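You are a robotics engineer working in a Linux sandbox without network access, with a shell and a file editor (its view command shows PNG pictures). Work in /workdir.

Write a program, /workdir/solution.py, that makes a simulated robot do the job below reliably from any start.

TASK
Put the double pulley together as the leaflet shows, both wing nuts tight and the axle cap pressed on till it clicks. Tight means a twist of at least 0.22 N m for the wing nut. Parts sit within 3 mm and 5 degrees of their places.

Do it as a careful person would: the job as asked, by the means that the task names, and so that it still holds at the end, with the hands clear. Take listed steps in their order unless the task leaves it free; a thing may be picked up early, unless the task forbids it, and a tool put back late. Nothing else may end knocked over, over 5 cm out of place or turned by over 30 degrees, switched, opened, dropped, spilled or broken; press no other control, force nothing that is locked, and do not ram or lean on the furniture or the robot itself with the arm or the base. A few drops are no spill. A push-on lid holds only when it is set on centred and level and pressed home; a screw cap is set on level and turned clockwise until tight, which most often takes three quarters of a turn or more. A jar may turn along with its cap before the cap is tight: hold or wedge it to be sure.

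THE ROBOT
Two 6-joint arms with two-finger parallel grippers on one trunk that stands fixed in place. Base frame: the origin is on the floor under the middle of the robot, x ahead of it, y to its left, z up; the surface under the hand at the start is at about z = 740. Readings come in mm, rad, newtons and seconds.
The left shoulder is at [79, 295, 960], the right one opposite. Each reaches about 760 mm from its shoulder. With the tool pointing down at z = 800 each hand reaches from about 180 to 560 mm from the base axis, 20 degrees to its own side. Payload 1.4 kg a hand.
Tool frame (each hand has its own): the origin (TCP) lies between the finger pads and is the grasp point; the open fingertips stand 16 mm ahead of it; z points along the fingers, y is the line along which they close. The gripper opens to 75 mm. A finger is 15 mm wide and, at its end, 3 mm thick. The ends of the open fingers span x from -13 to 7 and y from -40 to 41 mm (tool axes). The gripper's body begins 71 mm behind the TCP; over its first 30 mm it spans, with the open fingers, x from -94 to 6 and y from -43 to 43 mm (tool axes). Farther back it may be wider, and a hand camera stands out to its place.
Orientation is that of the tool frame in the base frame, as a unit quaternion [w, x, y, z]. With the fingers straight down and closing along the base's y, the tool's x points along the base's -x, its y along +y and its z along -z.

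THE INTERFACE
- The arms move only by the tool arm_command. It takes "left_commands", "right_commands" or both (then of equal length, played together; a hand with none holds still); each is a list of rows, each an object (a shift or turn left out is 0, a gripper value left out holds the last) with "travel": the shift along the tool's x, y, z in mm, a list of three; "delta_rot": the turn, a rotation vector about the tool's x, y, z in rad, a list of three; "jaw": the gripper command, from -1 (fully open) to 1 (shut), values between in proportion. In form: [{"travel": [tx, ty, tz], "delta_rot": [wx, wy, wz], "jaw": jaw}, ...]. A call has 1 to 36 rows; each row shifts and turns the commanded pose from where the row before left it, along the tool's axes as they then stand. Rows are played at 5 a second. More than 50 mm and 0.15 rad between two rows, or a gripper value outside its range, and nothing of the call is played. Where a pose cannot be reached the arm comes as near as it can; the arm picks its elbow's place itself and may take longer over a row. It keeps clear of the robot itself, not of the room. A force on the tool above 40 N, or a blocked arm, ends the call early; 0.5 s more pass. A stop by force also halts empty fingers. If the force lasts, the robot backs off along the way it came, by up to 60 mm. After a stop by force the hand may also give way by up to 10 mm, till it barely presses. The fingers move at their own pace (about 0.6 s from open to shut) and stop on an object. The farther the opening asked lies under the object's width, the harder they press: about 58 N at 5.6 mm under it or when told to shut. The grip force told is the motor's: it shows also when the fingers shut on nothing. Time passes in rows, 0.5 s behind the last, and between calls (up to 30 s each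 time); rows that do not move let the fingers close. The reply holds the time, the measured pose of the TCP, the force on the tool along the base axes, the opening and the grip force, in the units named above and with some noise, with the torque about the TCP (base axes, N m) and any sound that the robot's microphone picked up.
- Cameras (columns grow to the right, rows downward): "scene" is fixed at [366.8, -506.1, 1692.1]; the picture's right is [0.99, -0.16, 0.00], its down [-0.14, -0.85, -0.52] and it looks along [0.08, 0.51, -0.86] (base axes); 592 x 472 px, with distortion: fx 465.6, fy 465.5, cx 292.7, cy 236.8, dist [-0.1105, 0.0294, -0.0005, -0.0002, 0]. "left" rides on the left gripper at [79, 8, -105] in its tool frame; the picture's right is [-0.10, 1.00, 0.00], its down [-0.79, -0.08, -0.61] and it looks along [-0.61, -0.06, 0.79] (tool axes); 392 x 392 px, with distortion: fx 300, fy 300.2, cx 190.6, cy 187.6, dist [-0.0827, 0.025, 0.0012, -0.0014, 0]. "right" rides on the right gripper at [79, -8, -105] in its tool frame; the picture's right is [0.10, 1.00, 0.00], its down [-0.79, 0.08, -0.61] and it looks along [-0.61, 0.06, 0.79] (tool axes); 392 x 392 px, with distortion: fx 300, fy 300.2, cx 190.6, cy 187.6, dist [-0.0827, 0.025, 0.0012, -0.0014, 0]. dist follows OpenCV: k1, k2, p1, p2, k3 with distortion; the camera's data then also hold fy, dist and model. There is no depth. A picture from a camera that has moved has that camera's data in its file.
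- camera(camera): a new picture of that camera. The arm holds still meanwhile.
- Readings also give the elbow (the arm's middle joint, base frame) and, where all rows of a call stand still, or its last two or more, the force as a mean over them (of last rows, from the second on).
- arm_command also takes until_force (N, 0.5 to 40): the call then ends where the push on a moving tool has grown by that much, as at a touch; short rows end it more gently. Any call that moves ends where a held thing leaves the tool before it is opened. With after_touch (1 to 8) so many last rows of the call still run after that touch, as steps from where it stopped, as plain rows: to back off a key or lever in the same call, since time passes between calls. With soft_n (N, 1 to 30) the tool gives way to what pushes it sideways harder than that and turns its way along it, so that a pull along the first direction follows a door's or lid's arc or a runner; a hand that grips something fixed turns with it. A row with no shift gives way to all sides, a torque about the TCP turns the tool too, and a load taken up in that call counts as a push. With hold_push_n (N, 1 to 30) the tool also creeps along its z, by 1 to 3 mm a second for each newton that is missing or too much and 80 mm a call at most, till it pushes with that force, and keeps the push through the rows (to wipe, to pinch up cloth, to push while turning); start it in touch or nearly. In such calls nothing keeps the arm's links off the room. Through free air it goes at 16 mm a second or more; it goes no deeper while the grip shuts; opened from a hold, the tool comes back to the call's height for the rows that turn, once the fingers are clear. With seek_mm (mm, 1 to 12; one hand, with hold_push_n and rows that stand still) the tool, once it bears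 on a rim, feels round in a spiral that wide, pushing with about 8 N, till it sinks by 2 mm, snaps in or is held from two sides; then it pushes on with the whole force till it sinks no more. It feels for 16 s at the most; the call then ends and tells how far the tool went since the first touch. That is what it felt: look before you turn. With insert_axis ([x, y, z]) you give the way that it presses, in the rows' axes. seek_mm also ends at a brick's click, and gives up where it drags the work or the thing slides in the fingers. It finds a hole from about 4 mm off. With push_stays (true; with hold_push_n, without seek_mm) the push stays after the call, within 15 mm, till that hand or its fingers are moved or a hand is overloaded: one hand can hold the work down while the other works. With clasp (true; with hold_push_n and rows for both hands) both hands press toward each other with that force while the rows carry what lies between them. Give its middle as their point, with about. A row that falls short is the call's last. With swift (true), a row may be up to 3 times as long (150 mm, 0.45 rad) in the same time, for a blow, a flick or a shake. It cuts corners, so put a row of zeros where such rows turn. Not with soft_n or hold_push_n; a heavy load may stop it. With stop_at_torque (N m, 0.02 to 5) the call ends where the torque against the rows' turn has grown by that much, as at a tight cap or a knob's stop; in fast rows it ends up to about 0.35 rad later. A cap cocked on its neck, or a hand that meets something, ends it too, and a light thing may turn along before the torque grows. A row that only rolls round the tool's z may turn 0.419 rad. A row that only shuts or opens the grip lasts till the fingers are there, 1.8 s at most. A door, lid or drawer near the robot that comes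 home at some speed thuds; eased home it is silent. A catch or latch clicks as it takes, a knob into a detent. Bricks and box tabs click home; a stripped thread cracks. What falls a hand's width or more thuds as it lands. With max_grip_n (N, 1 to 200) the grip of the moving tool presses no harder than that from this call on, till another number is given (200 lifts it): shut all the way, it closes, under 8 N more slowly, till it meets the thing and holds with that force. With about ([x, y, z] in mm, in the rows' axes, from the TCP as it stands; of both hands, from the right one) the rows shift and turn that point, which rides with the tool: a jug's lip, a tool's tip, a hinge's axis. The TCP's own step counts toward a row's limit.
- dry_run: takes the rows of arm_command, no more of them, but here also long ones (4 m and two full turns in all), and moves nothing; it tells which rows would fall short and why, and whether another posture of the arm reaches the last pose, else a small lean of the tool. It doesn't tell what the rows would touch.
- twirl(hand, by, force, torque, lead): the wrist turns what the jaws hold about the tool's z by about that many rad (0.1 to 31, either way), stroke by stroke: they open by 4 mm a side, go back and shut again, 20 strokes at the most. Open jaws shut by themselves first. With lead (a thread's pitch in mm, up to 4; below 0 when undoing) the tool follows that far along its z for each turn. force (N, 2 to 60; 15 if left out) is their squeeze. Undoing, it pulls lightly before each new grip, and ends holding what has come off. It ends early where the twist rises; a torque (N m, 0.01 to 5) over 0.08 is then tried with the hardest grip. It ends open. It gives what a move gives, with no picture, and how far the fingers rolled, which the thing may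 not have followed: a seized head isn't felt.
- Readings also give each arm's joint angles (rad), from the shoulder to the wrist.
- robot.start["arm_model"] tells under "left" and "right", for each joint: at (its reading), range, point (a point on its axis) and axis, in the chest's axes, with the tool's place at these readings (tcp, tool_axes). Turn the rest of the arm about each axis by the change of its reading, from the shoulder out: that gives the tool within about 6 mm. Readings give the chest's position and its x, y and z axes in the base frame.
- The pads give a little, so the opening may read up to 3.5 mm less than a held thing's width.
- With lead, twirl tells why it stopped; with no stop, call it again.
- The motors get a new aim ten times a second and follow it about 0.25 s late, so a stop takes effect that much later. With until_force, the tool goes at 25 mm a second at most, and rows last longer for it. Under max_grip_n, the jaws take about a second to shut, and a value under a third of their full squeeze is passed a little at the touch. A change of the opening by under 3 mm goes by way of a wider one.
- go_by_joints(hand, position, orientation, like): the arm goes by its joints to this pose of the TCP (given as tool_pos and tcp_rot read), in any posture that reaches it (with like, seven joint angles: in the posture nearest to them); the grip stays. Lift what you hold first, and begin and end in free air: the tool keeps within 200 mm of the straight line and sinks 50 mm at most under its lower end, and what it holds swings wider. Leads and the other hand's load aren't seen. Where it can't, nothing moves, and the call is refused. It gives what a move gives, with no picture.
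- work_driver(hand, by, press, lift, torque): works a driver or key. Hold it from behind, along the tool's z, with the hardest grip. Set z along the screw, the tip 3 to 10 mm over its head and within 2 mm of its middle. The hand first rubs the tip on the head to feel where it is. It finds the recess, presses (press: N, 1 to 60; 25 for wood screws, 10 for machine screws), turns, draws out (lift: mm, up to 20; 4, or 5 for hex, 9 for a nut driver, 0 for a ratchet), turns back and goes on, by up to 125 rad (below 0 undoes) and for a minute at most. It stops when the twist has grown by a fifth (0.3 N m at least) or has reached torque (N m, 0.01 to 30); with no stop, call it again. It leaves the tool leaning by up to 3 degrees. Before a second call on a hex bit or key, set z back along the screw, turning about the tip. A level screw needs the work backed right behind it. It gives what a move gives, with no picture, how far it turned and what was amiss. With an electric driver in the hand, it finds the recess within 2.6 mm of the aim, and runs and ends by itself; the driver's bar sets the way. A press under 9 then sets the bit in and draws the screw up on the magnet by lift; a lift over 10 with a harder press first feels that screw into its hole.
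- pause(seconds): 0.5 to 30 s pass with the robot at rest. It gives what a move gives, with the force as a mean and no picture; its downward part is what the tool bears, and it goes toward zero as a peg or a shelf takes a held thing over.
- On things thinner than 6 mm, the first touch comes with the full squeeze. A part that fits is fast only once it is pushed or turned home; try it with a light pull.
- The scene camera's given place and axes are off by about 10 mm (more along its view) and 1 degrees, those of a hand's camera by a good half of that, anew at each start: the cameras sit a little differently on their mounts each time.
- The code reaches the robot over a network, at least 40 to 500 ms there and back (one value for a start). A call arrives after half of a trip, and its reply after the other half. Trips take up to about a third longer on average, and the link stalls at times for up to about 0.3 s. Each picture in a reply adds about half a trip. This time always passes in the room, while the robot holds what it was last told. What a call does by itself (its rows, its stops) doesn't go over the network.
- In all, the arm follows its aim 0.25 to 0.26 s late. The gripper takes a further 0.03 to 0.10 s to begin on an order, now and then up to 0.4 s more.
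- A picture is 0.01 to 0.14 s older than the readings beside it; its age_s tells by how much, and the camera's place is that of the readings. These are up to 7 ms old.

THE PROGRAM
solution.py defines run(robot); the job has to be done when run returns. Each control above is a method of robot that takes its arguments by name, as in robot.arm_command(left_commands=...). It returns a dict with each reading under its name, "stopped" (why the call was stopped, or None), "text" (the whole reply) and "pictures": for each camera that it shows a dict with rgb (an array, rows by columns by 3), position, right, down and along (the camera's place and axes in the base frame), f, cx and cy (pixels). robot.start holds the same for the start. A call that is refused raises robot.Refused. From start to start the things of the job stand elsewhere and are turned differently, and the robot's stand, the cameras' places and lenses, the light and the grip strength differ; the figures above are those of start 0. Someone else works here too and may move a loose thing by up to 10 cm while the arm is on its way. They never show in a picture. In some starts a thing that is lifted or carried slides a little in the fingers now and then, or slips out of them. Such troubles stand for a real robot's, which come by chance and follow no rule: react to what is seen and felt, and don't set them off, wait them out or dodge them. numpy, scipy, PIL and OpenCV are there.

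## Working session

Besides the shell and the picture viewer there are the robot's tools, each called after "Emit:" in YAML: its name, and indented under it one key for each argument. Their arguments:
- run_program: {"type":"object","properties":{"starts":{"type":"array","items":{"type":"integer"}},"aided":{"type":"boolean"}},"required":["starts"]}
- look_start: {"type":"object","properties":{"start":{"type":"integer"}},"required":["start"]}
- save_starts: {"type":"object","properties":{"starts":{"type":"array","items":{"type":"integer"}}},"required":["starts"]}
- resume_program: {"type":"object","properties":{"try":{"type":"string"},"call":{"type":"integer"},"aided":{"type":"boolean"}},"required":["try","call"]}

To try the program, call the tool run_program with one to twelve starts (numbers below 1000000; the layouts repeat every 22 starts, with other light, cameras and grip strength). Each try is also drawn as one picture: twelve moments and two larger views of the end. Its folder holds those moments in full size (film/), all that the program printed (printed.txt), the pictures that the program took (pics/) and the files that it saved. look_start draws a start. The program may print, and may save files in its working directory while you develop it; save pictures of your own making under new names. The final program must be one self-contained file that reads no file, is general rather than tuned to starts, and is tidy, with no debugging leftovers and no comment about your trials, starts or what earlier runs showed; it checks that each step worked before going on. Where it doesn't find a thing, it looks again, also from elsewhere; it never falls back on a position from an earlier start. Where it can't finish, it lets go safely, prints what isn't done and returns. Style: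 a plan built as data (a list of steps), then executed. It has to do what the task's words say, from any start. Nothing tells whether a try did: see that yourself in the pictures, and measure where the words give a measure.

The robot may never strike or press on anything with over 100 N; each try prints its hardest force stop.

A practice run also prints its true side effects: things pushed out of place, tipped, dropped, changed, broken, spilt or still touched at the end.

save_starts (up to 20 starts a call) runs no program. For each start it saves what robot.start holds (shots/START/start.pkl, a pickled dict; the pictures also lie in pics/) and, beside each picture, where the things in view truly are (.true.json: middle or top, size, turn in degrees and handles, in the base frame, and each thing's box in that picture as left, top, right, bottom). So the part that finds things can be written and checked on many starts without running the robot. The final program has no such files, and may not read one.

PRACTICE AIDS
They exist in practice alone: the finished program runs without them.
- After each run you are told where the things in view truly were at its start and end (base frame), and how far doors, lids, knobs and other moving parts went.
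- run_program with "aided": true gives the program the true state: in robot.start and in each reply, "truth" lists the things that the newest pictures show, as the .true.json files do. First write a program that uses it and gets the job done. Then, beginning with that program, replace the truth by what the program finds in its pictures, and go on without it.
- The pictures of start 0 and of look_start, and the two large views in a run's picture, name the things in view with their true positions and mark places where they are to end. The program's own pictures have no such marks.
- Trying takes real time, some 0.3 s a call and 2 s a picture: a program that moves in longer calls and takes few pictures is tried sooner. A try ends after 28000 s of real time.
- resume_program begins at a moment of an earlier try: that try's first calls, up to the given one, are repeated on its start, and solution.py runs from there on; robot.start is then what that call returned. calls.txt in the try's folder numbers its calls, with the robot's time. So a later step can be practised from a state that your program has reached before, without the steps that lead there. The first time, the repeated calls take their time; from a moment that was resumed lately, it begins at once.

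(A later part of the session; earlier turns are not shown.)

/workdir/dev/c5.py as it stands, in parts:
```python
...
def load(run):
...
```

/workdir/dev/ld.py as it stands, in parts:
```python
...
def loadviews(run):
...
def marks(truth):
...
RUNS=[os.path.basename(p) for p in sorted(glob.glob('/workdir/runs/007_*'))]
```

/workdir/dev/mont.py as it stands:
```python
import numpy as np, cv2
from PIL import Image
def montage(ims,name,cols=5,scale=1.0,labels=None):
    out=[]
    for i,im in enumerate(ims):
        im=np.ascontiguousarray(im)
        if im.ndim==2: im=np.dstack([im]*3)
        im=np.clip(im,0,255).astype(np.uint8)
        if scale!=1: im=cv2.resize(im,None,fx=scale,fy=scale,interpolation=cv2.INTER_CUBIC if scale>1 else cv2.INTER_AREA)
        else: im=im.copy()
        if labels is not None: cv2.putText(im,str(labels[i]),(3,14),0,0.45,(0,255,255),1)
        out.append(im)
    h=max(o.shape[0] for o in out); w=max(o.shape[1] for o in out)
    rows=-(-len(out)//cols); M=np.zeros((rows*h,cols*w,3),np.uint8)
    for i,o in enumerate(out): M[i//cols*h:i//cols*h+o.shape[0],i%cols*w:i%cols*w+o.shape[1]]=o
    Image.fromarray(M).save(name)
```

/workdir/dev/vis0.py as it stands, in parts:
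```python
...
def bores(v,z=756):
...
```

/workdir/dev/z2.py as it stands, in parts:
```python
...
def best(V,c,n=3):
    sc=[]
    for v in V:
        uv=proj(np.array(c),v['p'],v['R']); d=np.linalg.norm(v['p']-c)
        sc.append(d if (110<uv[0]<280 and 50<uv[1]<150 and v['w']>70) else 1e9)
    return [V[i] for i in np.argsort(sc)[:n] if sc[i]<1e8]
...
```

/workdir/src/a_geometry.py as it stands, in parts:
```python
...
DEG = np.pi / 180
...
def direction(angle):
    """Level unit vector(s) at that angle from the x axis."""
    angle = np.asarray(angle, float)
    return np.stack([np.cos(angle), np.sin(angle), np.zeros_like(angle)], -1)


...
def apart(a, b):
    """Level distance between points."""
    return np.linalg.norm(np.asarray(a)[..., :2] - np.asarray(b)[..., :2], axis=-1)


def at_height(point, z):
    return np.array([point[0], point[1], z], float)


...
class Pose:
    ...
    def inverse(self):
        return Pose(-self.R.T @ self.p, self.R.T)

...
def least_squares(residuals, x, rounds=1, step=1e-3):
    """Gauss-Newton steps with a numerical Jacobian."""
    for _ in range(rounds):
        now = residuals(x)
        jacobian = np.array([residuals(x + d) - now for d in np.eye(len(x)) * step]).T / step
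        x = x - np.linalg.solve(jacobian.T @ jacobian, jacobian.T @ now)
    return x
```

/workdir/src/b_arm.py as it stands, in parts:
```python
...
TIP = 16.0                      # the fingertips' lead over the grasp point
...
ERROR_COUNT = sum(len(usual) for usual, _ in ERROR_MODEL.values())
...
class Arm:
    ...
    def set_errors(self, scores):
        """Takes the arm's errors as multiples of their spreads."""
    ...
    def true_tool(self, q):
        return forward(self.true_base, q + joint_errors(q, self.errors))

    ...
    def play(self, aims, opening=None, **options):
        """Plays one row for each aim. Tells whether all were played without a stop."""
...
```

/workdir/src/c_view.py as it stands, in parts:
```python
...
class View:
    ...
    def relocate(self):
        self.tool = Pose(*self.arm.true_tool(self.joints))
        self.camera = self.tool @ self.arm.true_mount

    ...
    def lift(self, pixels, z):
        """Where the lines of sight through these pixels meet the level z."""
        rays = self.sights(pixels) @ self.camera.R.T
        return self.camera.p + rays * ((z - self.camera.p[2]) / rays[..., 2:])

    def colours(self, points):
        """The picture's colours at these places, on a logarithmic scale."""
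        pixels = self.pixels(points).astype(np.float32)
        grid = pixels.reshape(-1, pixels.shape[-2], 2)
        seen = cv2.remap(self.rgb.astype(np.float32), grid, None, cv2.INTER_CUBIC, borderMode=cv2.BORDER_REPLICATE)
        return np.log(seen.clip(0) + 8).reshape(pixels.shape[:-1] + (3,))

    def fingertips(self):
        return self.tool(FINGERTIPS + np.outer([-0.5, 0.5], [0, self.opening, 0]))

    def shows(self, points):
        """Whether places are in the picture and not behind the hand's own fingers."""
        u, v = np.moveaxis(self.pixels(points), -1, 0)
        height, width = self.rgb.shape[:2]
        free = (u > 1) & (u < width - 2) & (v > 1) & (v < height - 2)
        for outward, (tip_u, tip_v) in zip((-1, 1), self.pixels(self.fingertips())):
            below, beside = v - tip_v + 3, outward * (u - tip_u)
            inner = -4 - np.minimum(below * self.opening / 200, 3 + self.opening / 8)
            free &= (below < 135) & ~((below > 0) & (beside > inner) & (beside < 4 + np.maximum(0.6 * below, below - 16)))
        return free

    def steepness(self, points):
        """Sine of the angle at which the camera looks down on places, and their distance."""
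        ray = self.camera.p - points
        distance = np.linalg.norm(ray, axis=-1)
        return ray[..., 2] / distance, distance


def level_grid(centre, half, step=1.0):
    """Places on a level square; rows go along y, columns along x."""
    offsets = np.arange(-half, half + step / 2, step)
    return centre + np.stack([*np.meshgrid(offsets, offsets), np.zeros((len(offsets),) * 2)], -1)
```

View /workdir/tmp/a.png

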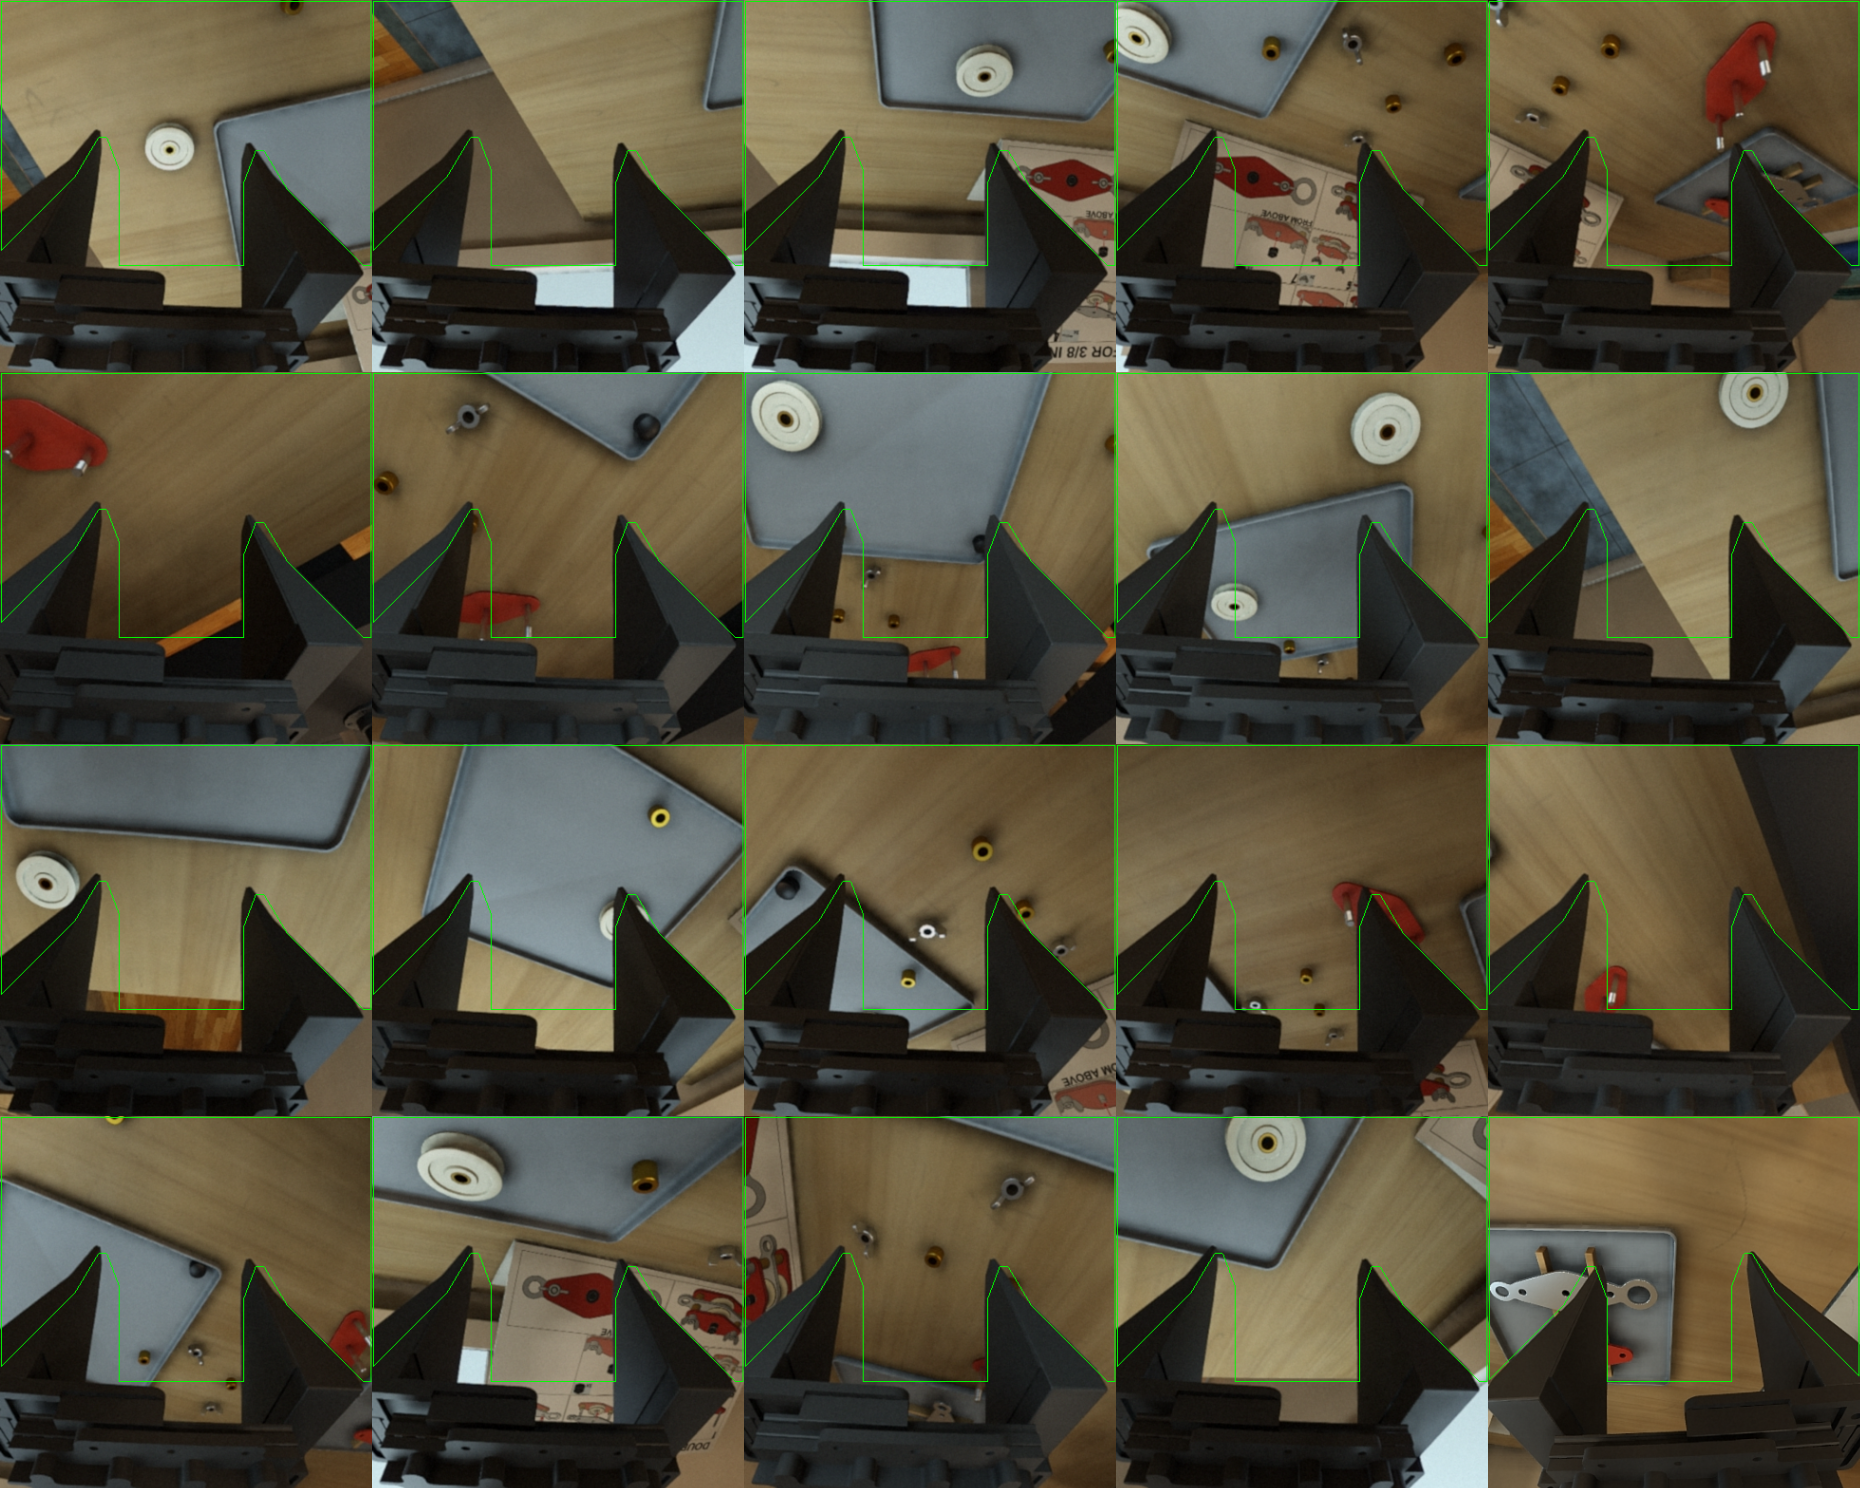

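```bash
cd /workdir; python3 - <<'E'
s=open('src/c_view.py').read()
a=s.index('    def fingertips(self):'); b=s.index('    def steepness')
s=s[:a]+'''    def shows(self, points):
        """Whether places are in the picture and not behind the hand's own fingers."""
        pixels = self.pixels(points)
        inside = (pixels > 1).all(-1) & (pixels < np.array(self.rgb.shape[1::-1]) - 2).all(-1)
        eye = self.arm.true_mount.p
        x, y, z = np.moveaxis(self.tool.inverse()(points) - eye, -1, 0)
        x, z = np.minimum(x, -1e-3), np.maximum(z, 1e-3)
        enter = (7.5 - eye[0]) / x
        leave = np.minimum((TIP + 0.5 - eye[2]) / z, (eye[0] - eye[2] + 22) / (z - x))
        depth = TIP - eye[2] - enter * z
        thickness = 4.5 + np.maximum(0.25 * depth, 0.5 * depth - 4)
        finger = ((enter < np.minimum(leave, 1)) & (np.abs(eye[1] + leave * y) > self.opening / 2 - 0.7)
                  & (np.abs(eye[1] + enter * y) < self.opening / 2 + thickness))
        return inside & ~finger & (depth < 72)

'''+s[b:]
open('src/c_view.py','w').write(s)
E
cat > src/d_find.py <<'E'


# --------------------------------------------------------------------------- finding things

TABLE, TRAY_FLOOR, RAILS = 740.0, 744.0, 758.0
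BORE = 4.3                      # radius of the hole in every part
BORE_LEVEL = 756.0              # about the height of the holes of parts that lie about
AROUND = direction(np.arange(32) * np.pi / 16)


def survey_grid(view):
    """A level grid over what a view sees of the table, and where on it the view is good."""
    grid = level_grid(at_height(view.lift([view.centre[0], 110], BORE_LEVEL), BORE_LEVEL), 260)
    steep, distance = view.steepness(grid)
    return grid, view.shows(grid) & (steep > 0.45) & (distance < 400)


def ring_offsets(radius, count=12):
    return np.round(radius * direction(np.arange(count) * 2 * np.pi / count)[:, 1::-1]).astype(int)


def peaks(score, least, spacing=9):
    return map(tuple, np.argwhere((score == ndimage.maximum_filter(score, spacing)) & (score > least)))


def centre_bore(view, place):
    """Centres on a dark hole. Gives its place, its radius and how far from round it is."""
    radii = np.arange(1.5, 6.6, 0.1)
    shape = np.c_[AROUND[:, :2], np.ones(len(AROUND))]
    place, spoke = np.array(place, float), np.arange(len(AROUND))
    for _ in range(4):
        light = np.exp(view.colours(place + AROUND[:, None] * radii[:, None]).max(-1))
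        half = (light[:, :8].mean() + light[:, 38:48].mean(1)) / 2
        index = np.argmax(light > half[:, None], 1).clip(1)
        before, after = light[spoke, index - 1], light[spoke, index]
        edge = radii[index - 1] + 0.1 * np.clip((half - before) / (after - before + 1e-6), 0, 1)
        fit = np.linalg.lstsq(shape, edge, rcond=None)[0]
        place[:2] += fit[:2]
    return place, fit[2], np.std(edge - shape @ fit)


def bores_in(view):
    grid, good = survey_grid(view)
    light = view.colours(grid).max(-1)
    sharp = cv2.GaussianBlur(light, (0, 0), 0.7)
    rim = np.min([np.roll(sharp, offset, (0, 1)) for offset in ring_offsets(6)], 0)
    score = (rim - cv2.GaussianBlur(light, (0, 0), 1.2)) * ndimage.binary_erosion(good, iterations=7)
    return [(*centre_bore(view, grid[at]), score[at]) for at in peaks(score, 0.25)]
E
cat > dev/g1.py <<'E'
exec(open('/workdir/dev/ld.py').read())
import time
out=[]
for run in RUNS:
    arms,V,truth=loadviews(run); M=marks(truth); P=np.array([m[1] for m in M]); t=time.time()
    for n,v in enumerate(V):
        for X,r,e,sc in bores_in(v):
            d=apart(P,X); k=d.argmin(); 
            rings=[np.median(v.colours(X+AROUND*rr),0) for rr in(1.5,5.3,6.5,10,14,20)]
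            out.append(dict(run=run,n=n,h=v.arm.name,X=X,r=r,e=e,sc=sc,d=d[k],kind=M[k][0],k=k,rings=np.array(rings),crop=np.exp(v.colours(level_grid(X,24,0.75)))-8,st=v.steepness(X)))
    print(run,time.time()-t,len(out))
pickle.dump(out,open('tmp/bores.pkl','wb'))
E
python3 dev/g1.py; cat > /tmp/t.py <<'E'
exec(open('/workdir/dev/ld.py').read())
B=pickle.load(open('tmp/bores.pkl','rb'))
far=[b for b in B if b['d']>28]; print(len(B),len(far))
for kind in('spacer','wheel','nut','cap','cheek','eye','ring'):
    S=[b for b in B if b['kind']==kind and b['d']<=28]
    if S: print(kind,len(S),*[(k,np.percentile([b[k] for b in S],[2,10,50,90,98])) for k in('r','e','sc','d')])
print('far',*[(k,np.percentile([b[k] for b in far],[2,10,50,90,98])) for k in('r','e','sc','d')])
far.sort(key=lambda b:-b['sc'])
montage([b['crop'] for b in far[:160]],'tmp/a.png',cols=20,scale=1.4,labels=['%.1f %.1f %.1f'%(b['sc'],b['r'],b['e']) for b in far])
E
python3 /tmp/t.py
```

```text
007_start0 5.476980924606323 108
007_start10 4.820426940917969 196
007_start11 4.867768049240112 304
007_start12 4.547737121582031 377
007_start13 3.8673336505889893 456
007_start2 5.040369033813477 539
007_start3 4.818160533905029 633
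007_start4 4.233550071716309 730
007_start5 4.291412830352783 818
007_start6 4.204272508621216 917
007_start7 4.644001007080078 1020
007_start9 4.169992208480835 1105
1105 225
spacer 225 ('r', array([3.33, 3.49, 3.85, 4.12, 4.24])) ('e', array([0.04, 0.05, 0.1 , 0.32, 0.79])) ('sc', array([0.28, 0.62, 1.48, 2.03, 2.3 ])) ('d', array([ 1.53,  5.04, 11.55, 21.13, 26.32]))
wheel 115 ('r', array([3.35, 3.62, 4.08, 4.52, 4.68])) ('e', array([0.05, 0.06, 0.1 , 0.19, 0.42])) ('sc', array([0.42, 1.41, 1.74, 2.12, 2.25])) ('d', array([ 1.59,  4.98, 11.95, 22.81, 25.56]))
nut 135 ('r', array([3.13, 3.32, 3.79, 4.06, 4.24])) ('e', array([0.04, 0.06, 0.11, 0.52, 0.84])) ('sc', array([0.29, 0.76, 1.49, 2.1 , 2.35])) ('d', array([ 2.47,  4.63, 11.35, 20.05, 25.88]))
cap 17 ('r', array([3.13, 3.45, 3.85, 4.04, 4.2 ])) ('e', array([0.51, 0.56, 0.75, 0.97, 1.13])) ('sc', array([0.25, 0.26, 0.31, 0.5 , 0.62])) ('d', array([ 4.1 ,  7.34, 15.77, 22.09, 24.62]))
cheek 205 ('r', array([3.46, 3.77, 4.07, 4.34, 4.49])) ('e', array([0.06, 0.07, 0.12, 0.38, 0.79])) ('sc', array([0.28, 0.52, 1.11, 2.04, 2.34])) ('d', array([ 2.02,  3.07,  8.71, 22.19, 27.18]))
eye 167 ('r', array([3.21, 3.59, 4.12, 4.41, 4.54])) ('e', array([0.06, 0.09, 0.16, 0.73, 0.9 ])) ('sc', array([0.26, 0.32, 1.2 , 2.29, 2.57])) ('d', array([ 1.11,  2.92,  9.96, 23.23, 26.04]))
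ring 16 ('r', array([3.34, 3.39, 3.69, 4.39, 4.63])) ('e', array([0.13, 0.24, 0.75, 0.97, 1.09])) ('sc', array([0.25, 0.26, 0.33, 0.97, 1.13])) ('d', array([ 1.62,  3.54,  9.79, 17.77, 20.61]))
far ('r', array([2.84, 3.2 , 3.64, 4.28, 4.67])) ('e', array([0.1 , 0.14, 0.57, 0.86, 1.12])) ('sc', array([0.25, 0.26, 0.35, 1.48, 1.91])) ('d', array([ 28.25,  29.53,  36.53, 105.12, 215.8 ]))
```

View /workdir/tmp/a.png

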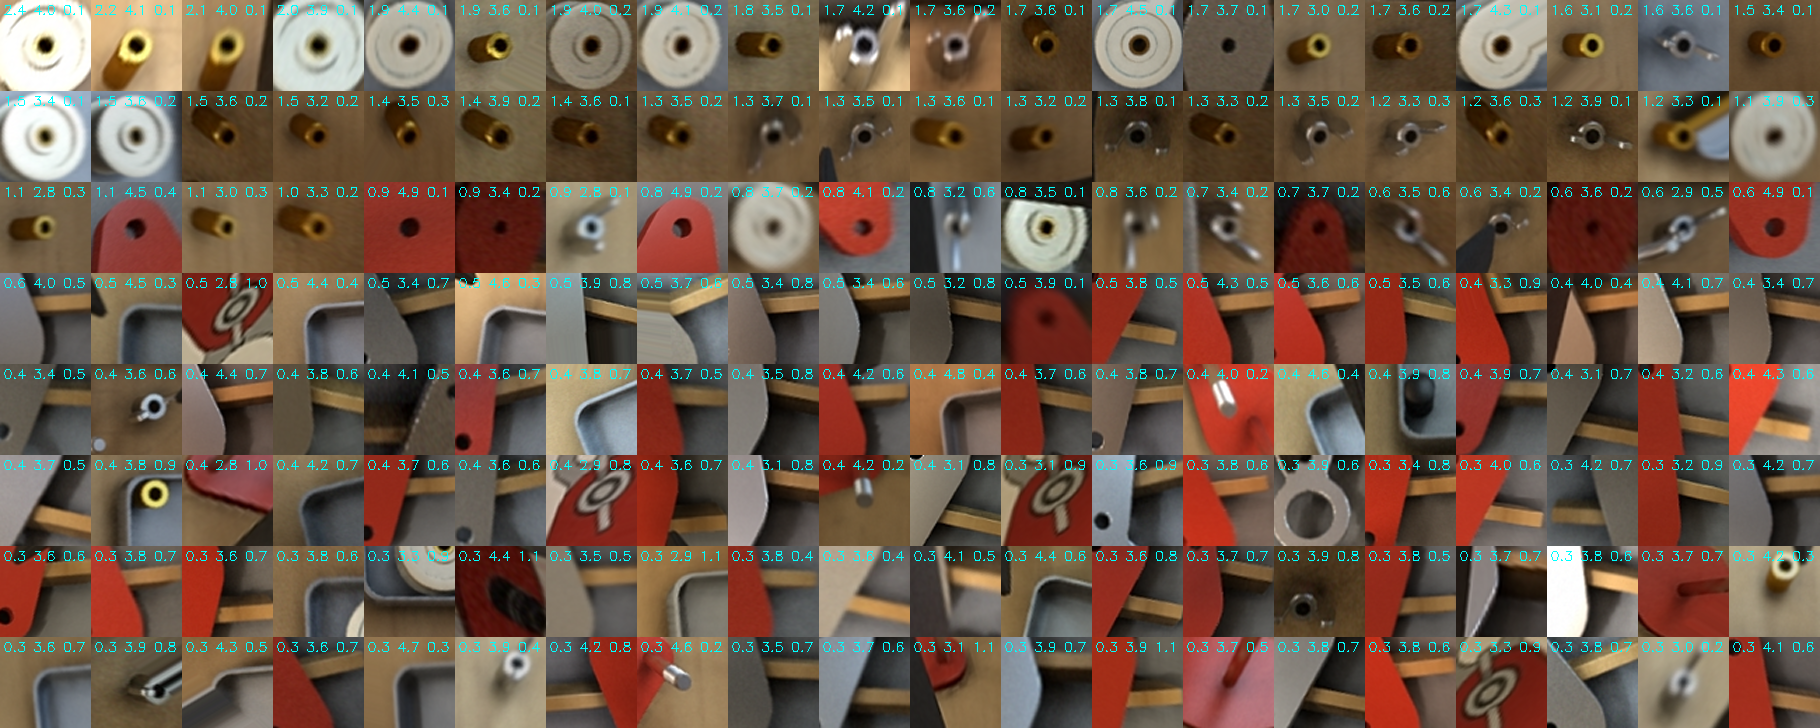

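```bash
cd /workdir; python3 - <<'E'
s=open('src/d_find.py').read()
a=s.index('def bores_in(view):')
s=s[:a]+'''@dataclass
class Sighting:
    """A part's hole (the cap's top) in one view."""
    view: View
    kind: str
    pixel: np.ndarray

    def place(self, z=None):
        return self.view.lift(self.pixel, BORE_LEVEL if z is None else z)


def bores_in(view):
    grid, good = survey_grid(view)
    light = view.colours(grid).max(-1)
    sharp = cv2.GaussianBlur(light, (0, 0), 0.7)
    rim = np.min([np.roll(sharp, offset, (0, 1)) for offset in ring_offsets(6)], 0)
    score = (rim - cv2.GaussianBlur(light, (0, 0), 1.2)) * ndimage.binary_erosion(good, iterations=7)
    found = []
    for at in peaks(score, 0.35):
        place, radius, unround = centre_bore(view, grid[at])
        if unround < 0.35 and 2.9 < radius < 5.1:
            found.append(Sighting(view, "bore", view.pixels(place)))
    return found


def groups_of(sightings, gate):
    """Sorts sightings into groups that each show one thing."""
    groups, middles = [], []
    for sighting in sorted(sightings, key=lambda s: s.view.steepness(s.place())[1]):
        place = sighting.place()
        distances = [apart(place, np.mean(middle, 0)) for middle in middles]
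        if distances and min(distances) < gate:
            groups[np.argmin(distances)].append(sighting)
            middles[np.argmin(distances)].append(place)
        else:
            groups.append([sighting])
            middles.append([place])
    return groups
'''
open('src/d_find.py','w').write(s)
E
cat > src/e_calibrate.py <<'E'


# --------------------------------------------------------------------------- calibration

SWING_PLAY = 0.1 * DEG          # backlash of the first joint, which the readings do not show


def fingertip_sights(views):
    """The directions in which a camera sees its hand's two open fingertips."""
    light = np.percentile([view.rgb.mean(2) for view in views], 75, axis=0).astype(np.float32)
    view, found = views[0], []
    for guess in view.pixels(view.tool(OPEN_TIPS)):
        left, top = (guess - [35, 40]).astype(int)
        patch = cv2.resize(light[top:top + 95, left:left + 70], None, fx=4, fy=4, interpolation=cv2.INTER_CUBIC)
        labels, _ = ndimage.label(patch < (np.percentile(patch, 5) + np.median(patch[:60])) / 2)
        rows, columns = np.nonzero(labels == np.bincount(labels[-1][labels[-1] > 0]).argmax())
        end = rows[12]
        found.append([left + (columns[rows < end + 8].mean() - 1.5) / 4, top + (end - 1.5) / 4])
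    return view.sights(found)


def misses(points, sights):
    """Picture errors, in pixels, of points that are given in a camera's axes."""
    return 300 * (points[:, :2] / points[:, 2:] - sights[:, :2])


def calibrate_camera(arm, tips):
    def residuals(scores):
        arm.set_errors(scores)
        return np.r_[scores, misses(arm.true_mount.inverse()(OPEN_TIPS), tips).ravel() / 0.3]
    arm.set_errors(least_squares(residuals, arm.scores, rounds=3))


def calibrate_wrist(arm, sightings):
    """Tries zero points for the wrist's joints, and keeps those at which the views agree best."""
    joints = np.array([s.view.joints for s in sightings])
    rays = np.array([s.view.sights(s.pixel) for s in sightings]) @ arm.true_mount.R.T
    kinds = np.array([s.kind for s in sightings])

    def agreement(wrist):
        arm.set_errors(np.r_[arm.scores[:3], wrist, arm.scores[6:]])
        place, axes = arm.true_tool(joints)
        eye, ray = place + axes @ arm.true_mount.p, np.einsum("nij,nj->ni", axes, rays)
        spots = eye + ray * (BORE_LEVEL - eye[:, 2:]) / ray[:, 2:]
        return np.sum(np.exp(-(apart(spots[:, None], spots) / 10) ** 2) * (kinds[:, None] == kinds))

    steps = np.linspace(-2.5, 2.5, 13)
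    agreement(max(np.stack(np.meshgrid(steps, steps, steps), -1).reshape(-1, 3), key=agreement))


def adjust(arms, tips, groups, heights):
    """Bundle adjustment of both arms' errors and of the places of the groups of sightings.

    heights holds an expected height and its spread for each group. Returns the places.
    """
    views = list({id(s.view): s.view for group in groups for s in group}.values())
    expected, spread = np.array(heights).T
    data = []
    for arm in arms:
        own = [(index, s) for index, group in enumerate(groups) for s in group if s.view.arm is arm]
        data.append((arm, np.array([index for index, _ in own], int),
                     np.array([views.index(s.view) for _, s in own], int),
                     np.array([s.view.joints for _, s in own]).reshape(-1, 6),
                     np.array([s.view.sights(s.pixel) for _, s in own]).reshape(-1, 3)))
    cuts = np.cumsum([ERROR_COUNT, ERROR_COUNT, len(views)])

    def errors(x):
        *scores, play, places = np.split(x, cuts)
        seen, others = [], [*scores, play, (places[2::3] - expected) / spread]
        for own_scores, (arm, thing, view, joints, sights) in zip(scores, data):
            arm.set_errors(own_scores)
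            tool, axes = arm.true_tool(joints + np.outer(play[view], [SWING_PLAY, 0, 0, 0, 0, 0]))
            to_camera = arm.true_mount.inverse()
            seen.append(misses(to_camera(np.einsum("ni,nij->nj", places.reshape(-1, 3)[thing] - tool, axes)), sights))
            others.append(misses(to_camera(OPEN_TIPS), tips[arm.name]).ravel() / 0.3)
        return np.concatenate(seen), np.concatenate(others)

    def residuals(x):
        seen, others = errors(x)
        return np.r_[(seen * weights[:, None]).ravel(), others]

    x = np.r_[arms[0].scores, arms[1].scores, np.zeros(len(views)),
              np.ravel([np.median([s.place(z) for s in group], 0) for group, z in zip(groups, expected)])]
    for scale in (12, 6, 3, 1.5, 1, 1):
        weights = 2 / np.hypot(1, np.linalg.norm(errors(x)[0], axis=1) / scale)
        x = least_squares(residuals, x)
    adjust.last = np.linalg.norm(errors(x)[0], axis=1)
    return x[cuts[-1]:].reshape(-1, 3)
E
sed -i 's/^FINGERTIPS = .*/OPEN_TIPS = np.array([[6.0, -39.15, 15.7], [6.0, 39.15, 15.7]])     # the corners that the camera sees/' src/b_arm.py
cat > dev/g2.py <<'E'
exec(open('/workdir/dev/ld.py').read())
import time
res={}
for run in RUNS:
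    arms,V,truth=loadviews(run); M=marks(truth); P=np.array([m[1] for m in M]); t=time.time(); A=list(arms.values()); tips={}; S=[]
    for a in A:
        W=[v for v in V if v.arm is a]; tips[a.name]=fingertip_sights(W); calibrate_camera(a,tips[a.name])
        for v in W: v.relocate()
        s=[x for v in W for x in bores_in(v)]; calibrate_wrist(a,s)
        for v in W: v.relocate()
    S=[x for v in V for x in bores_in(v)]
    for gate in(20,6):
        G=groups_of(S,gate); X=adjust(A,tips,G,[(757,4)]*len(G))
        for v in V: v.relocate()
    k=[apart(P,x).argmin() for x in X]; E=X-P[k]; good=np.array([len(g)>2 for g in G])
    print(run,'%.0fs'%(time.time()-t),[sum(s.view.arm is a for s in S) for a in A],len(G),sum(m[0] not in('cap','ring') for m in M),'px',np.percentile(adjust.last,[50,90]),'err',E[good].mean(0),E[good].std(0),[np.degrees(a.errors['zero']) for a in A],[len(g) for g in G])
    # with true landmarks
    res[run]=([a.scores for a in A],E[good].mean(0))
pickle.dump(res,open('tmp/scores.pkl','wb'))
E
python3 dev/g2.py
```

```text
007_start0 11s [44, 29] 16 14 px [0.2  0.46] err [-0.81 -0.64 -0.68] [1.25 1.07 1.16] [array([ 0.33, -0.61,  0.43,  2.46, -2.05,  4.11]), array([-0.18, -0.36, -0.82, -4.11, -0.32, -1.75])] [3, 11, 7, 3, 4, 8, 4, 4, 5, 7, 4, 3, 3, 2, 4, 1]
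007_start10 11s [38, 42] 23 14 px [0.17 0.41] err [-0.91  0.8  -0.18] [1.03 0.86 1.4 ] [array([ 0.24, -0.37,  0.14,  2.71,  0.1 ,  1.34]), array([-0.66, -0.71,  0.77,  0.29,  3.32, -3.02])] [8, 6, 5, 5, 9, 4, 8, 4, 4, 2, 3, 3, 5, 3, 2, 1, 1, 1, 2, 1, 1, 1, 1]
007_start11 10s [41, 36] 22 14 px [0.19 0.44] err [-1.31 -0.02 -0.42] [1.4  0.59 0.84] [array([ 0.19, -0.62,  0.7 ,  2.3 , -0.96,  3.72]), array([ 0.16, -0.24,  0.22, -3.23, -1.72, -0.53])] [6, 5, 3, 8, 5, 4, 2, 6, 3, 9, 1, 4, 4, 2, 3, 6, 1, 1, 1, 1, 1, 1]
007_start12 10s [41, 19] 18 14 px [0.18 0.33] err [-1.06  1.21 -1.49] [0.76 1.7  1.1 ] [array([ 0.06, -0.57, -0.19,  2.91,  0.46,  2.23]), array([-0.13,  0.09,  0.43, -0.12,  1.66,  1.56])] [8, 1, 1, 5, 4, 5, 4, 1, 6, 4, 3, 4, 4, 2, 1, 5, 1, 1]
007_start13 11s [27, 34] 20 14 px [0.13 0.3 ] err [-1.29 -1.08 -1.15] [1.01 0.65 1.96] [array([-0.27, -0.78,  0.35,  1.4 ,  0.46,  0.5 ]), array([ 0.42,  0.09, -0.1 ,  0.31, -0.87,  0.31])] [5, 6, 6, 1, 3, 3, 5, 4, 4, 4, 1, 4, 3, 1, 4, 2, 2, 1, 1, 1]
007_start2 11s [43, 24] 17 14 px [0.21 0.42] err [-1.2   0.74 -0.69] [0.59 0.47 0.91] [array([-0.12, -0.86,  0.46,  1.71,  0.62, -1.17]), array([ 0.16, -0.02,  0.59, -1.91, -1.21, -2.02])] [3, 2, 6, 3, 4, 12, 4, 6, 1, 4, 2, 2, 7, 2, 4, 4, 1]
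007_start3 11s [32, 36] 22 14 px [0.18 0.31] err [-0.84  0.24 -0.96] [0.62 1.1  1.52] [array([ 0.36, -0.6 ,  0.72,  0.07, -0.79, -0.83]), array([-0.52,  0.37,  0.5 , -0.33,  2.8 ,  1.33])] [7, 6, 5, 4, 1, 6, 7, 4, 3, 3, 2, 3, 2, 3, 3, 2, 1, 1, 1, 2, 1, 1]
007_start4 10s [42, 30] 15 14 px [0.22 0.4 ] err [-1.42  0.42 -0.83] [0.61 1.14 1.24] [array([ 0.05, -0.23, -0.03,  0.2 ,  0.05, -0.31]), array([ 0.07,  0.14,  0.42,  2.68,  0.38, -1.26])] [6, 6, 5, 5, 6, 3, 8, 5, 4, 4, 4, 9, 4, 1, 2]
007_start5 10s [47, 20] 20 14 px [0.2  0.36] err [-2.44  1.76 -0.2 ] [1.57 0.93 1.49] [array([-0.1 ,  0.13, -0.3 ,  0.25,  1.65, -0.71]), array([-0.3 , -0.49,  0.71, -0.48,  1.68, -5.92])] [6, 1, 4, 11, 5, 2, 3, 9, 4, 2, 1, 4, 4, 2, 2, 1, 2, 1, 1, 2]
007_start6 10s [43, 25] 15 14 px [0.2  0.42] err [-1.79  0.61 -0.44] [1.06 1.04 1.51] [array([ 0.02,  0.23,  0.33,  1.18, -0.79, -1.63]), array([-0.11, -0.26, -0.77, -2.8 , -0.83, -2.34])] [5, 5, 6, 3, 3, 7, 4, 4, 7, 5, 3, 6, 6, 3, 1]
007_start7 10s [28, 29] 15 14 px [0.17 0.36] err [ 0.29 -0.54 -1.39] [0.97 1.12 2.03] [array([-0.21, -0.31,  0.45, -0.14, -1.06, -3.46]), array([ 0.52, -0.29,  0.05, -2.5 , -1.76, -0.01])] [3, 4, 5, 4, 5, 4, 4, 2, 3, 6, 3, 5, 6, 1, 2]
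007_start9 10s [37, 25] 13 14 px [0.2  0.46] err [-0.98 -0.17 -1.02] [0.42 0.92 1.67] [array([ 0.06, -0.57,  0.51,  3.02,  0.06,  1.27]), array([-0.26, -1.22,  0.1 ,  1.64,  0.59, -4.86])] [4, 5, 5, 9, 2, 7, 5, 4, 8, 4, 4, 4, 1]
```

```bash
cd /workdir; cat >> dev/ld.py <<'E'
def calibrated(run):
    arms,V,truth=loadviews(run); sc,off=pickle.load(open('/workdir/tmp/scores.pkl','rb'))[run]
    for a,s in zip(arms.values(),sc): a.set_errors(s)
    for v in V: v.relocate()
    return arms,V,truth
def rgbat(v,P): return np.exp(v.colours(P))-8
E
cat > dev/g3.py <<'E'
exec(open('/workdir/dev/ld.py').read())
out=[];miss=[]
for run in RUNS:
    arms,V,truth=calibrated(run); M=marks(truth); P=np.array([m[1] for m in M])
    for n,v in enumerate(V):
        hit=set()
        for s in bores_in(v):
            d=np.array([apart(s.place(p[2]),p) for p in P]); k=d.argmin(); X=s.place(P[k][2] if d[k]<6 else None); hit.add(k if d[k]<6 else -1)
            rings=np.array([v.colours(X+AROUND*rr) for rr in(1.5,5.2,6.3,10,12,14,20,32)])
            out.append(dict(run=run,n=n,h=v.arm.name,X=X,d=d[k],kind=M[k][0] if d[k]<6 else 'none',k=k,rings=rings,crop=rgbat(v,level_grid(X,24,0.75)),st=v.steepness(X)))
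        for k,p in enumerate(P):
            st,ds=v.steepness(p)
            if k not in hit and st>0.47 and ds<390 and v.shows(p+8*AROUND).all(): miss.append(dict(kind=M[k][0],crop=rgbat(v,level_grid(p,24,0.75)),st=st,ds=ds))
pickle.dump((out,miss),open('tmp/bores.pkl','wb'))
E
python3 dev/g3.py; cat > /tmp/t.py <<'E'
exec(open('/workdir/dev/ld.py').read())
B,miss=pickle.load(open('tmp/bores.pkl','rb'))
none=[b for b in B if b['kind'] in('none','ring','cap')]; print(len(B),len(none),len(miss))
ms=[m for m in miss if m['kind'] not in('ring',)]; ms.sort(key=lambda m:m['kind'])
montage([b['crop'] for b in none]+[np.zeros((65,65,3))]+[m['crop'] for m in ms],'tmp/a.png',cols=20,scale=1.4,labels=['%s %d %.0f'%(b['run'][9:],b['n'],b['d']) for b in none]+['']+['%.2f %.0f'%(m['st'],m['ds']) for m in ms])
E
python3 /tmp/t.py
```

```text
809 18 127
```

View /workdir/tmp/a.png

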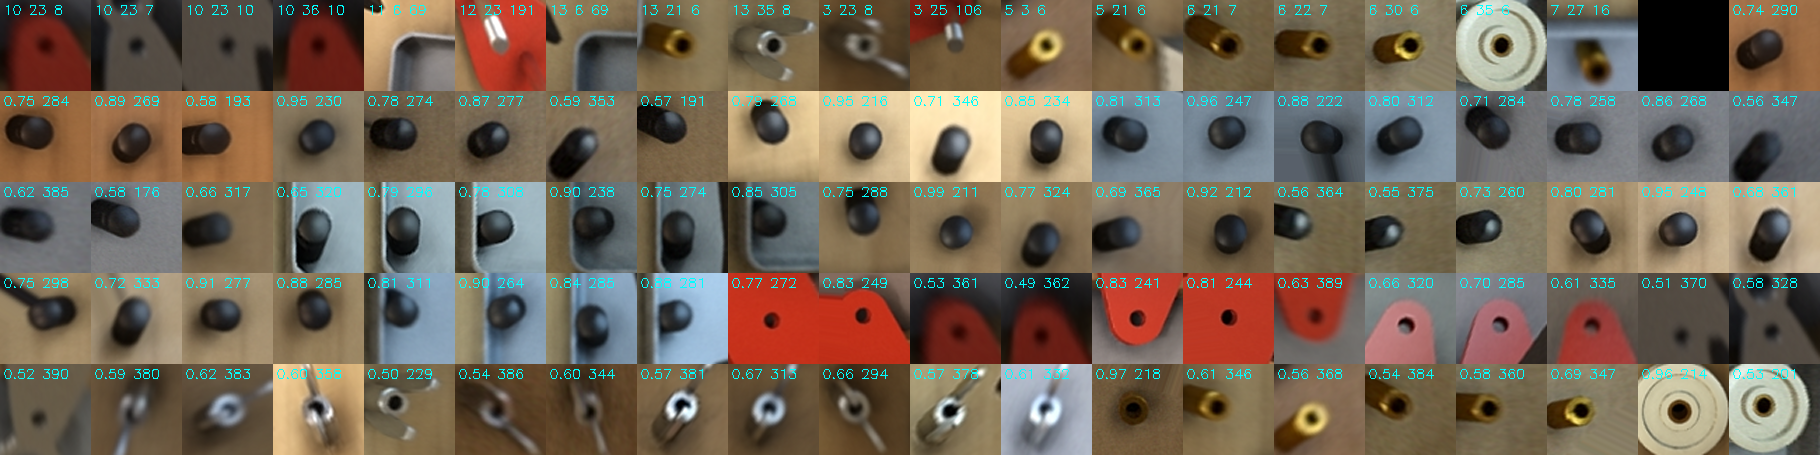

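```bash
cd /workdir; cat > /tmp/t.py <<'E'
exec(open('/workdir/dev/ld.py').read())
B,miss=pickle.load(open('tmp/bores.pkl','rb'))
# radii 1.5,5.2,6.3,10,12,14,20,32
wood={}
for run in RUNS:
    arms,V,truth=calibrated(run)
    for a in arms.values():
        C=np.concatenate([v.colours(g[::8,::8])[ok[::8,::8]] for v in V if v.arm is a for g,ok in [survey_grid(v)]])
        rb=C[:,0]-C[:,2]; s=(rb>np.percentile(rb,50))&(rb<np.percentile(rb,80)); w=np.median(C[s]-C[s].mean(1,keepdims=True),0); wood[run,a.name]=w
        print(run,a.name,w,np.percentile(rb,[5,20,50,65,80,95]))
pickle.dump(wood,open('tmp/wood.pkl','wb'))
for kind in('spacer','wheel','nut','cheek','eye'):
    F=[]
    for b in B:
        if b['kind']!=kind: continue
        r=b['rings']-wood[b['run'],b['h']]; m=np.median(r,1); L=r.mean(2)
        F.append([m[1,0]-m[1,2],m[2,0]-m[2,2],m[2,1]-m[2,2],m[2,0]-m[2,1],m[3,0]-m[3,2],m[3,0]-m[3,1],np.median(L[3])-np.median(L[7]),np.percentile(L[3],90)-np.percentile(L[3],10),np.percentile(np.abs(r[3]-r[4]).max(1),90),np.percentile(np.abs(r[6]-r[3]).max(1),80),np.median(np.abs(r[2]-r[3]).max(1))])
    print(kind,len(F),'rb5 rb6 gb6 rg6 rb10 rg10 L10-L32 spread10 d10_12 d20_10 d6_10'); print(np.percentile(F,[0,3,50,97,100],axis=0))
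E
python3 /tmp/t.py
```

```text
007_start0 left [ 0.38  0.03 -0.41] [0.05 0.33 0.72 0.79 0.87 1.05]
007_start0 right [ 0.23  0.04 -0.27] [-0.14  0.06  0.42  0.51  0.64  0.8 ]
007_start10 left [ 0.24  0.05 -0.29] [-0.11  0.05  0.46  0.52  0.58  0.66]
007_start10 right [ 0.2   0.04 -0.24] [-0.24 -0.11  0.37  0.44  0.49  0.58]
007_start11 left [ 0.29  0.04 -0.33] [0.04 0.18 0.53 0.63 0.73 0.8 ]
007_start11 right [ 0.24  0.04 -0.28] [-0.14  0.03  0.38  0.52  0.6   0.73]
007_start12 left [ 0.16  0.06 -0.22] [-0.16  0.02  0.31  0.38  0.45  0.63]
007_start12 right [ 0.2   0.05 -0.25] [-0.11 -0.08  0.4   0.45  0.52  0.64]
007_start13 left [ 0.25  0.06 -0.31] [-0.08  0.11  0.47  0.56  0.64  0.73]
007_start13 right [ 0.2   0.06 -0.26] [-0.22 -0.07  0.39  0.46  0.51  0.6 ]
007_start2 left [ 0.28  0.05 -0.33] [-0.14  0.06  0.55  0.6   0.66  0.77]
007_start2 right [ 0.26  0.04 -0.31] [-0.08  0.01  0.47  0.57  0.68  0.84]
007_start3 left [ 0.3   0.06 -0.36] [0.01 0.14 0.61 0.66 0.71 0.78]
007_start3 right [ 0.29  0.06 -0.35] [-0.04  0.07  0.57  0.63  0.67  0.76]
007_start4 left [ 0.24  0.08 -0.32] [-0.06  0.16  0.48  0.56  0.68  0.81]
007_start4 right [ 0.22  0.07 -0.3 ] [-0.14 -0.02  0.44  0.52  0.59  0.69]
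007_start5 left [ 0.29  0.05 -0.34] [-0.1   0.06  0.57  0.63  0.69  0.79]
007_start5 right [ 0.21  0.05 -0.26] [-0.13 -0.06  0.38  0.47  0.58  0.71]
007_start6 left [ 0.33  0.08 -0.41] [0.04 0.22 0.67 0.74 0.81 1.  ]
007_start6 right [ 0.24  0.07 -0.31] [-0.13  0.06  0.43  0.54  0.67  0.84]
007_start7 left [ 0.23  0.04 -0.27] [-0.12  0.15  0.42  0.5   0.61  0.86]
007_start7 right [ 0.18  0.04 -0.23] [-0.21 -0.11  0.33  0.41  0.5   0.74]
007_start9 left [ 0.31  0.06 -0.37] [0.11 0.31 0.58 0.68 0.87 0.97]
007_start9 right [ 0.17  0.06 -0.23] [-0.28 -0.19  0.29  0.4   0.48  0.61]
spacer 226 rb5 rb6 gb6 rg6 rb10 rg10 L10-L32 spread10 d10_12 d20_10 d6_10
[[-0.56 -0.56 -0.31 -0.26 -0.72 -0.29 -0.96  0.44  0.2   0.26  0.22]
 [-0.41 -0.4  -0.24 -0.19 -0.67 -0.27 -0.65  0.55  0.33  0.36  0.26]
 [ 0.56  0.48  0.43  0.04 -0.06 -0.03 -0.15  0.96  0.56  0.99  0.66]
 [ 1.07  1.1   0.88  0.24  0.28  0.13  0.01  1.49  1.04  1.64  1.28]
 [ 1.16  1.33  1.13  0.28  0.75  0.28  0.11  1.88  1.26  1.78  1.86]]
wheel 116 rb5 rb6 gb6 rg6 rb10 rg10 L10-L32 spread10 d10_12 d20_10 d6_10
[[-0.45 -0.53 -0.3  -0.26 -0.67 -0.26  0.31  0.07  0.03  0.07  0.12]
 [-0.37 -0.47 -0.26 -0.21 -0.58 -0.25  0.39  0.07  0.05  0.09  0.14]
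 [-0.07 -0.3  -0.17 -0.13 -0.44 -0.19  0.57  0.17  0.12  0.19  0.27]
 [ 0.41 -0.15 -0.07 -0.05 -0.31 -0.12  0.83  0.32  0.29  0.36  0.42]
 [ 0.49 -0.08 -0.04 -0.02 -0.29 -0.1   1.05  0.35  0.33  1.42  0.5 ]]
nut 123 rb5 rb6 gb6 rg6 rb10 rg10 L10-L32 spread10 d10_12 d20_10 d6_10
[[-0.91 -0.89 -0.55 -0.36 -0.78 -0.32 -0.77  0.2   0.11  0.22  0.15]
 [-0.82 -0.81 -0.48 -0.34 -0.72 -0.28 -0.59  0.28  0.12  0.28  0.22]
 [-0.49 -0.47 -0.31 -0.16 -0.2  -0.07 -0.3   0.51  0.27  0.45  0.71]
 [-0.25 -0.21 -0.15 -0.04  0.01  0.03 -0.06  1.08  0.65  0.73  1.44]
 [-0.2  -0.14 -0.1  -0.01  0.1   0.08  0.01  1.52  0.82  1.13  1.69]]
cheek 186 rb5 rb6 gb6 rg6 rb10 rg10 L10-L32 spread10 d10_12 d20_10 d6_10
[[-0.29 -0.3  -0.47  0.18 -0.29  0.19 -0.62  0.02  0.03  0.03  0.02]
 [ 0.07  0.07 -0.39  0.47  0.13  0.54 -0.55  0.03  0.03  0.04  0.03]
 [ 0.7   0.83 -0.03  0.86  0.88  0.89 -0.15  0.06  0.08  0.91  0.05]
 [ 0.88  1.06  0.08  0.98  1.09  0.99  0.18  0.19  0.3   1.29  0.12]
 [ 0.93  1.13  0.1   1.02  1.14  1.02  0.46  0.56  0.58  1.55  0.18]]
eye 140 rb5 rb6 gb6 rg6 rb10 rg10 L10-L32 spread10 d10_12 d20_10 d6_10
[[-0.77 -0.79 -0.5  -0.31 -0.79 -0.33 -0.05  0.    0.    0.01  0.  ]
 [-0.69 -0.71 -0.43 -0.28 -0.71 -0.28 -0.    0.01  0.01  0.02  0.01]
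 [-0.48 -0.45 -0.29 -0.16 -0.45 -0.16  0.18  0.07  0.03  0.64  0.03]
 [-0.22 -0.19 -0.15 -0.03 -0.16 -0.02  0.89  0.24  0.29  1.36  0.05]
 [-0.18 -0.14 -0.13 -0.01 -0.1   0.    1.36  0.9   1.06  2.09  0.07]]
```

```bash
cd /workdir; cat > /tmp/t.py <<'E'
exec(open('/workdir/dev/ld.py').read())
wood=pickle.load(open('tmp/wood.pkl','rb')); ims=[]
xs,ys=np.arange(860,150,-2.5),np.arange(650,-650,-2.5); G=np.stack([*np.meshgrid(xs,ys,indexing='ij'),np.full((len(xs),len(ys)),745.)],-1)
for run in RUNS[:9]:
    arms,V,truth=calibrated(run); T=np.zeros(G.shape); W=np.zeros(G.shape[:2])+1e-12
    for v in V:
        st,ds=v.steepness(G); w=v.shows(G)*(st>0.4)*(st**3*(200/ds))**2; c=v.colours(G)-wood[run,v.arm.name]; T+=c*w[...,None]; W+=w
    T/=W[...,None]; ims.append(np.exp(T+wood[run,'right'])-8); ims.append(np.dstack([128+200*(T[...,0]-T[...,2]),128+200*(T[...,0]-T[...,1]),128+200*(T[...,1]-T[...,2])]))
montage(ims,'tmp/a.png',cols=4,scale=0.9)
E
python3 /tmp/t.py
```

```text
(no output)
```

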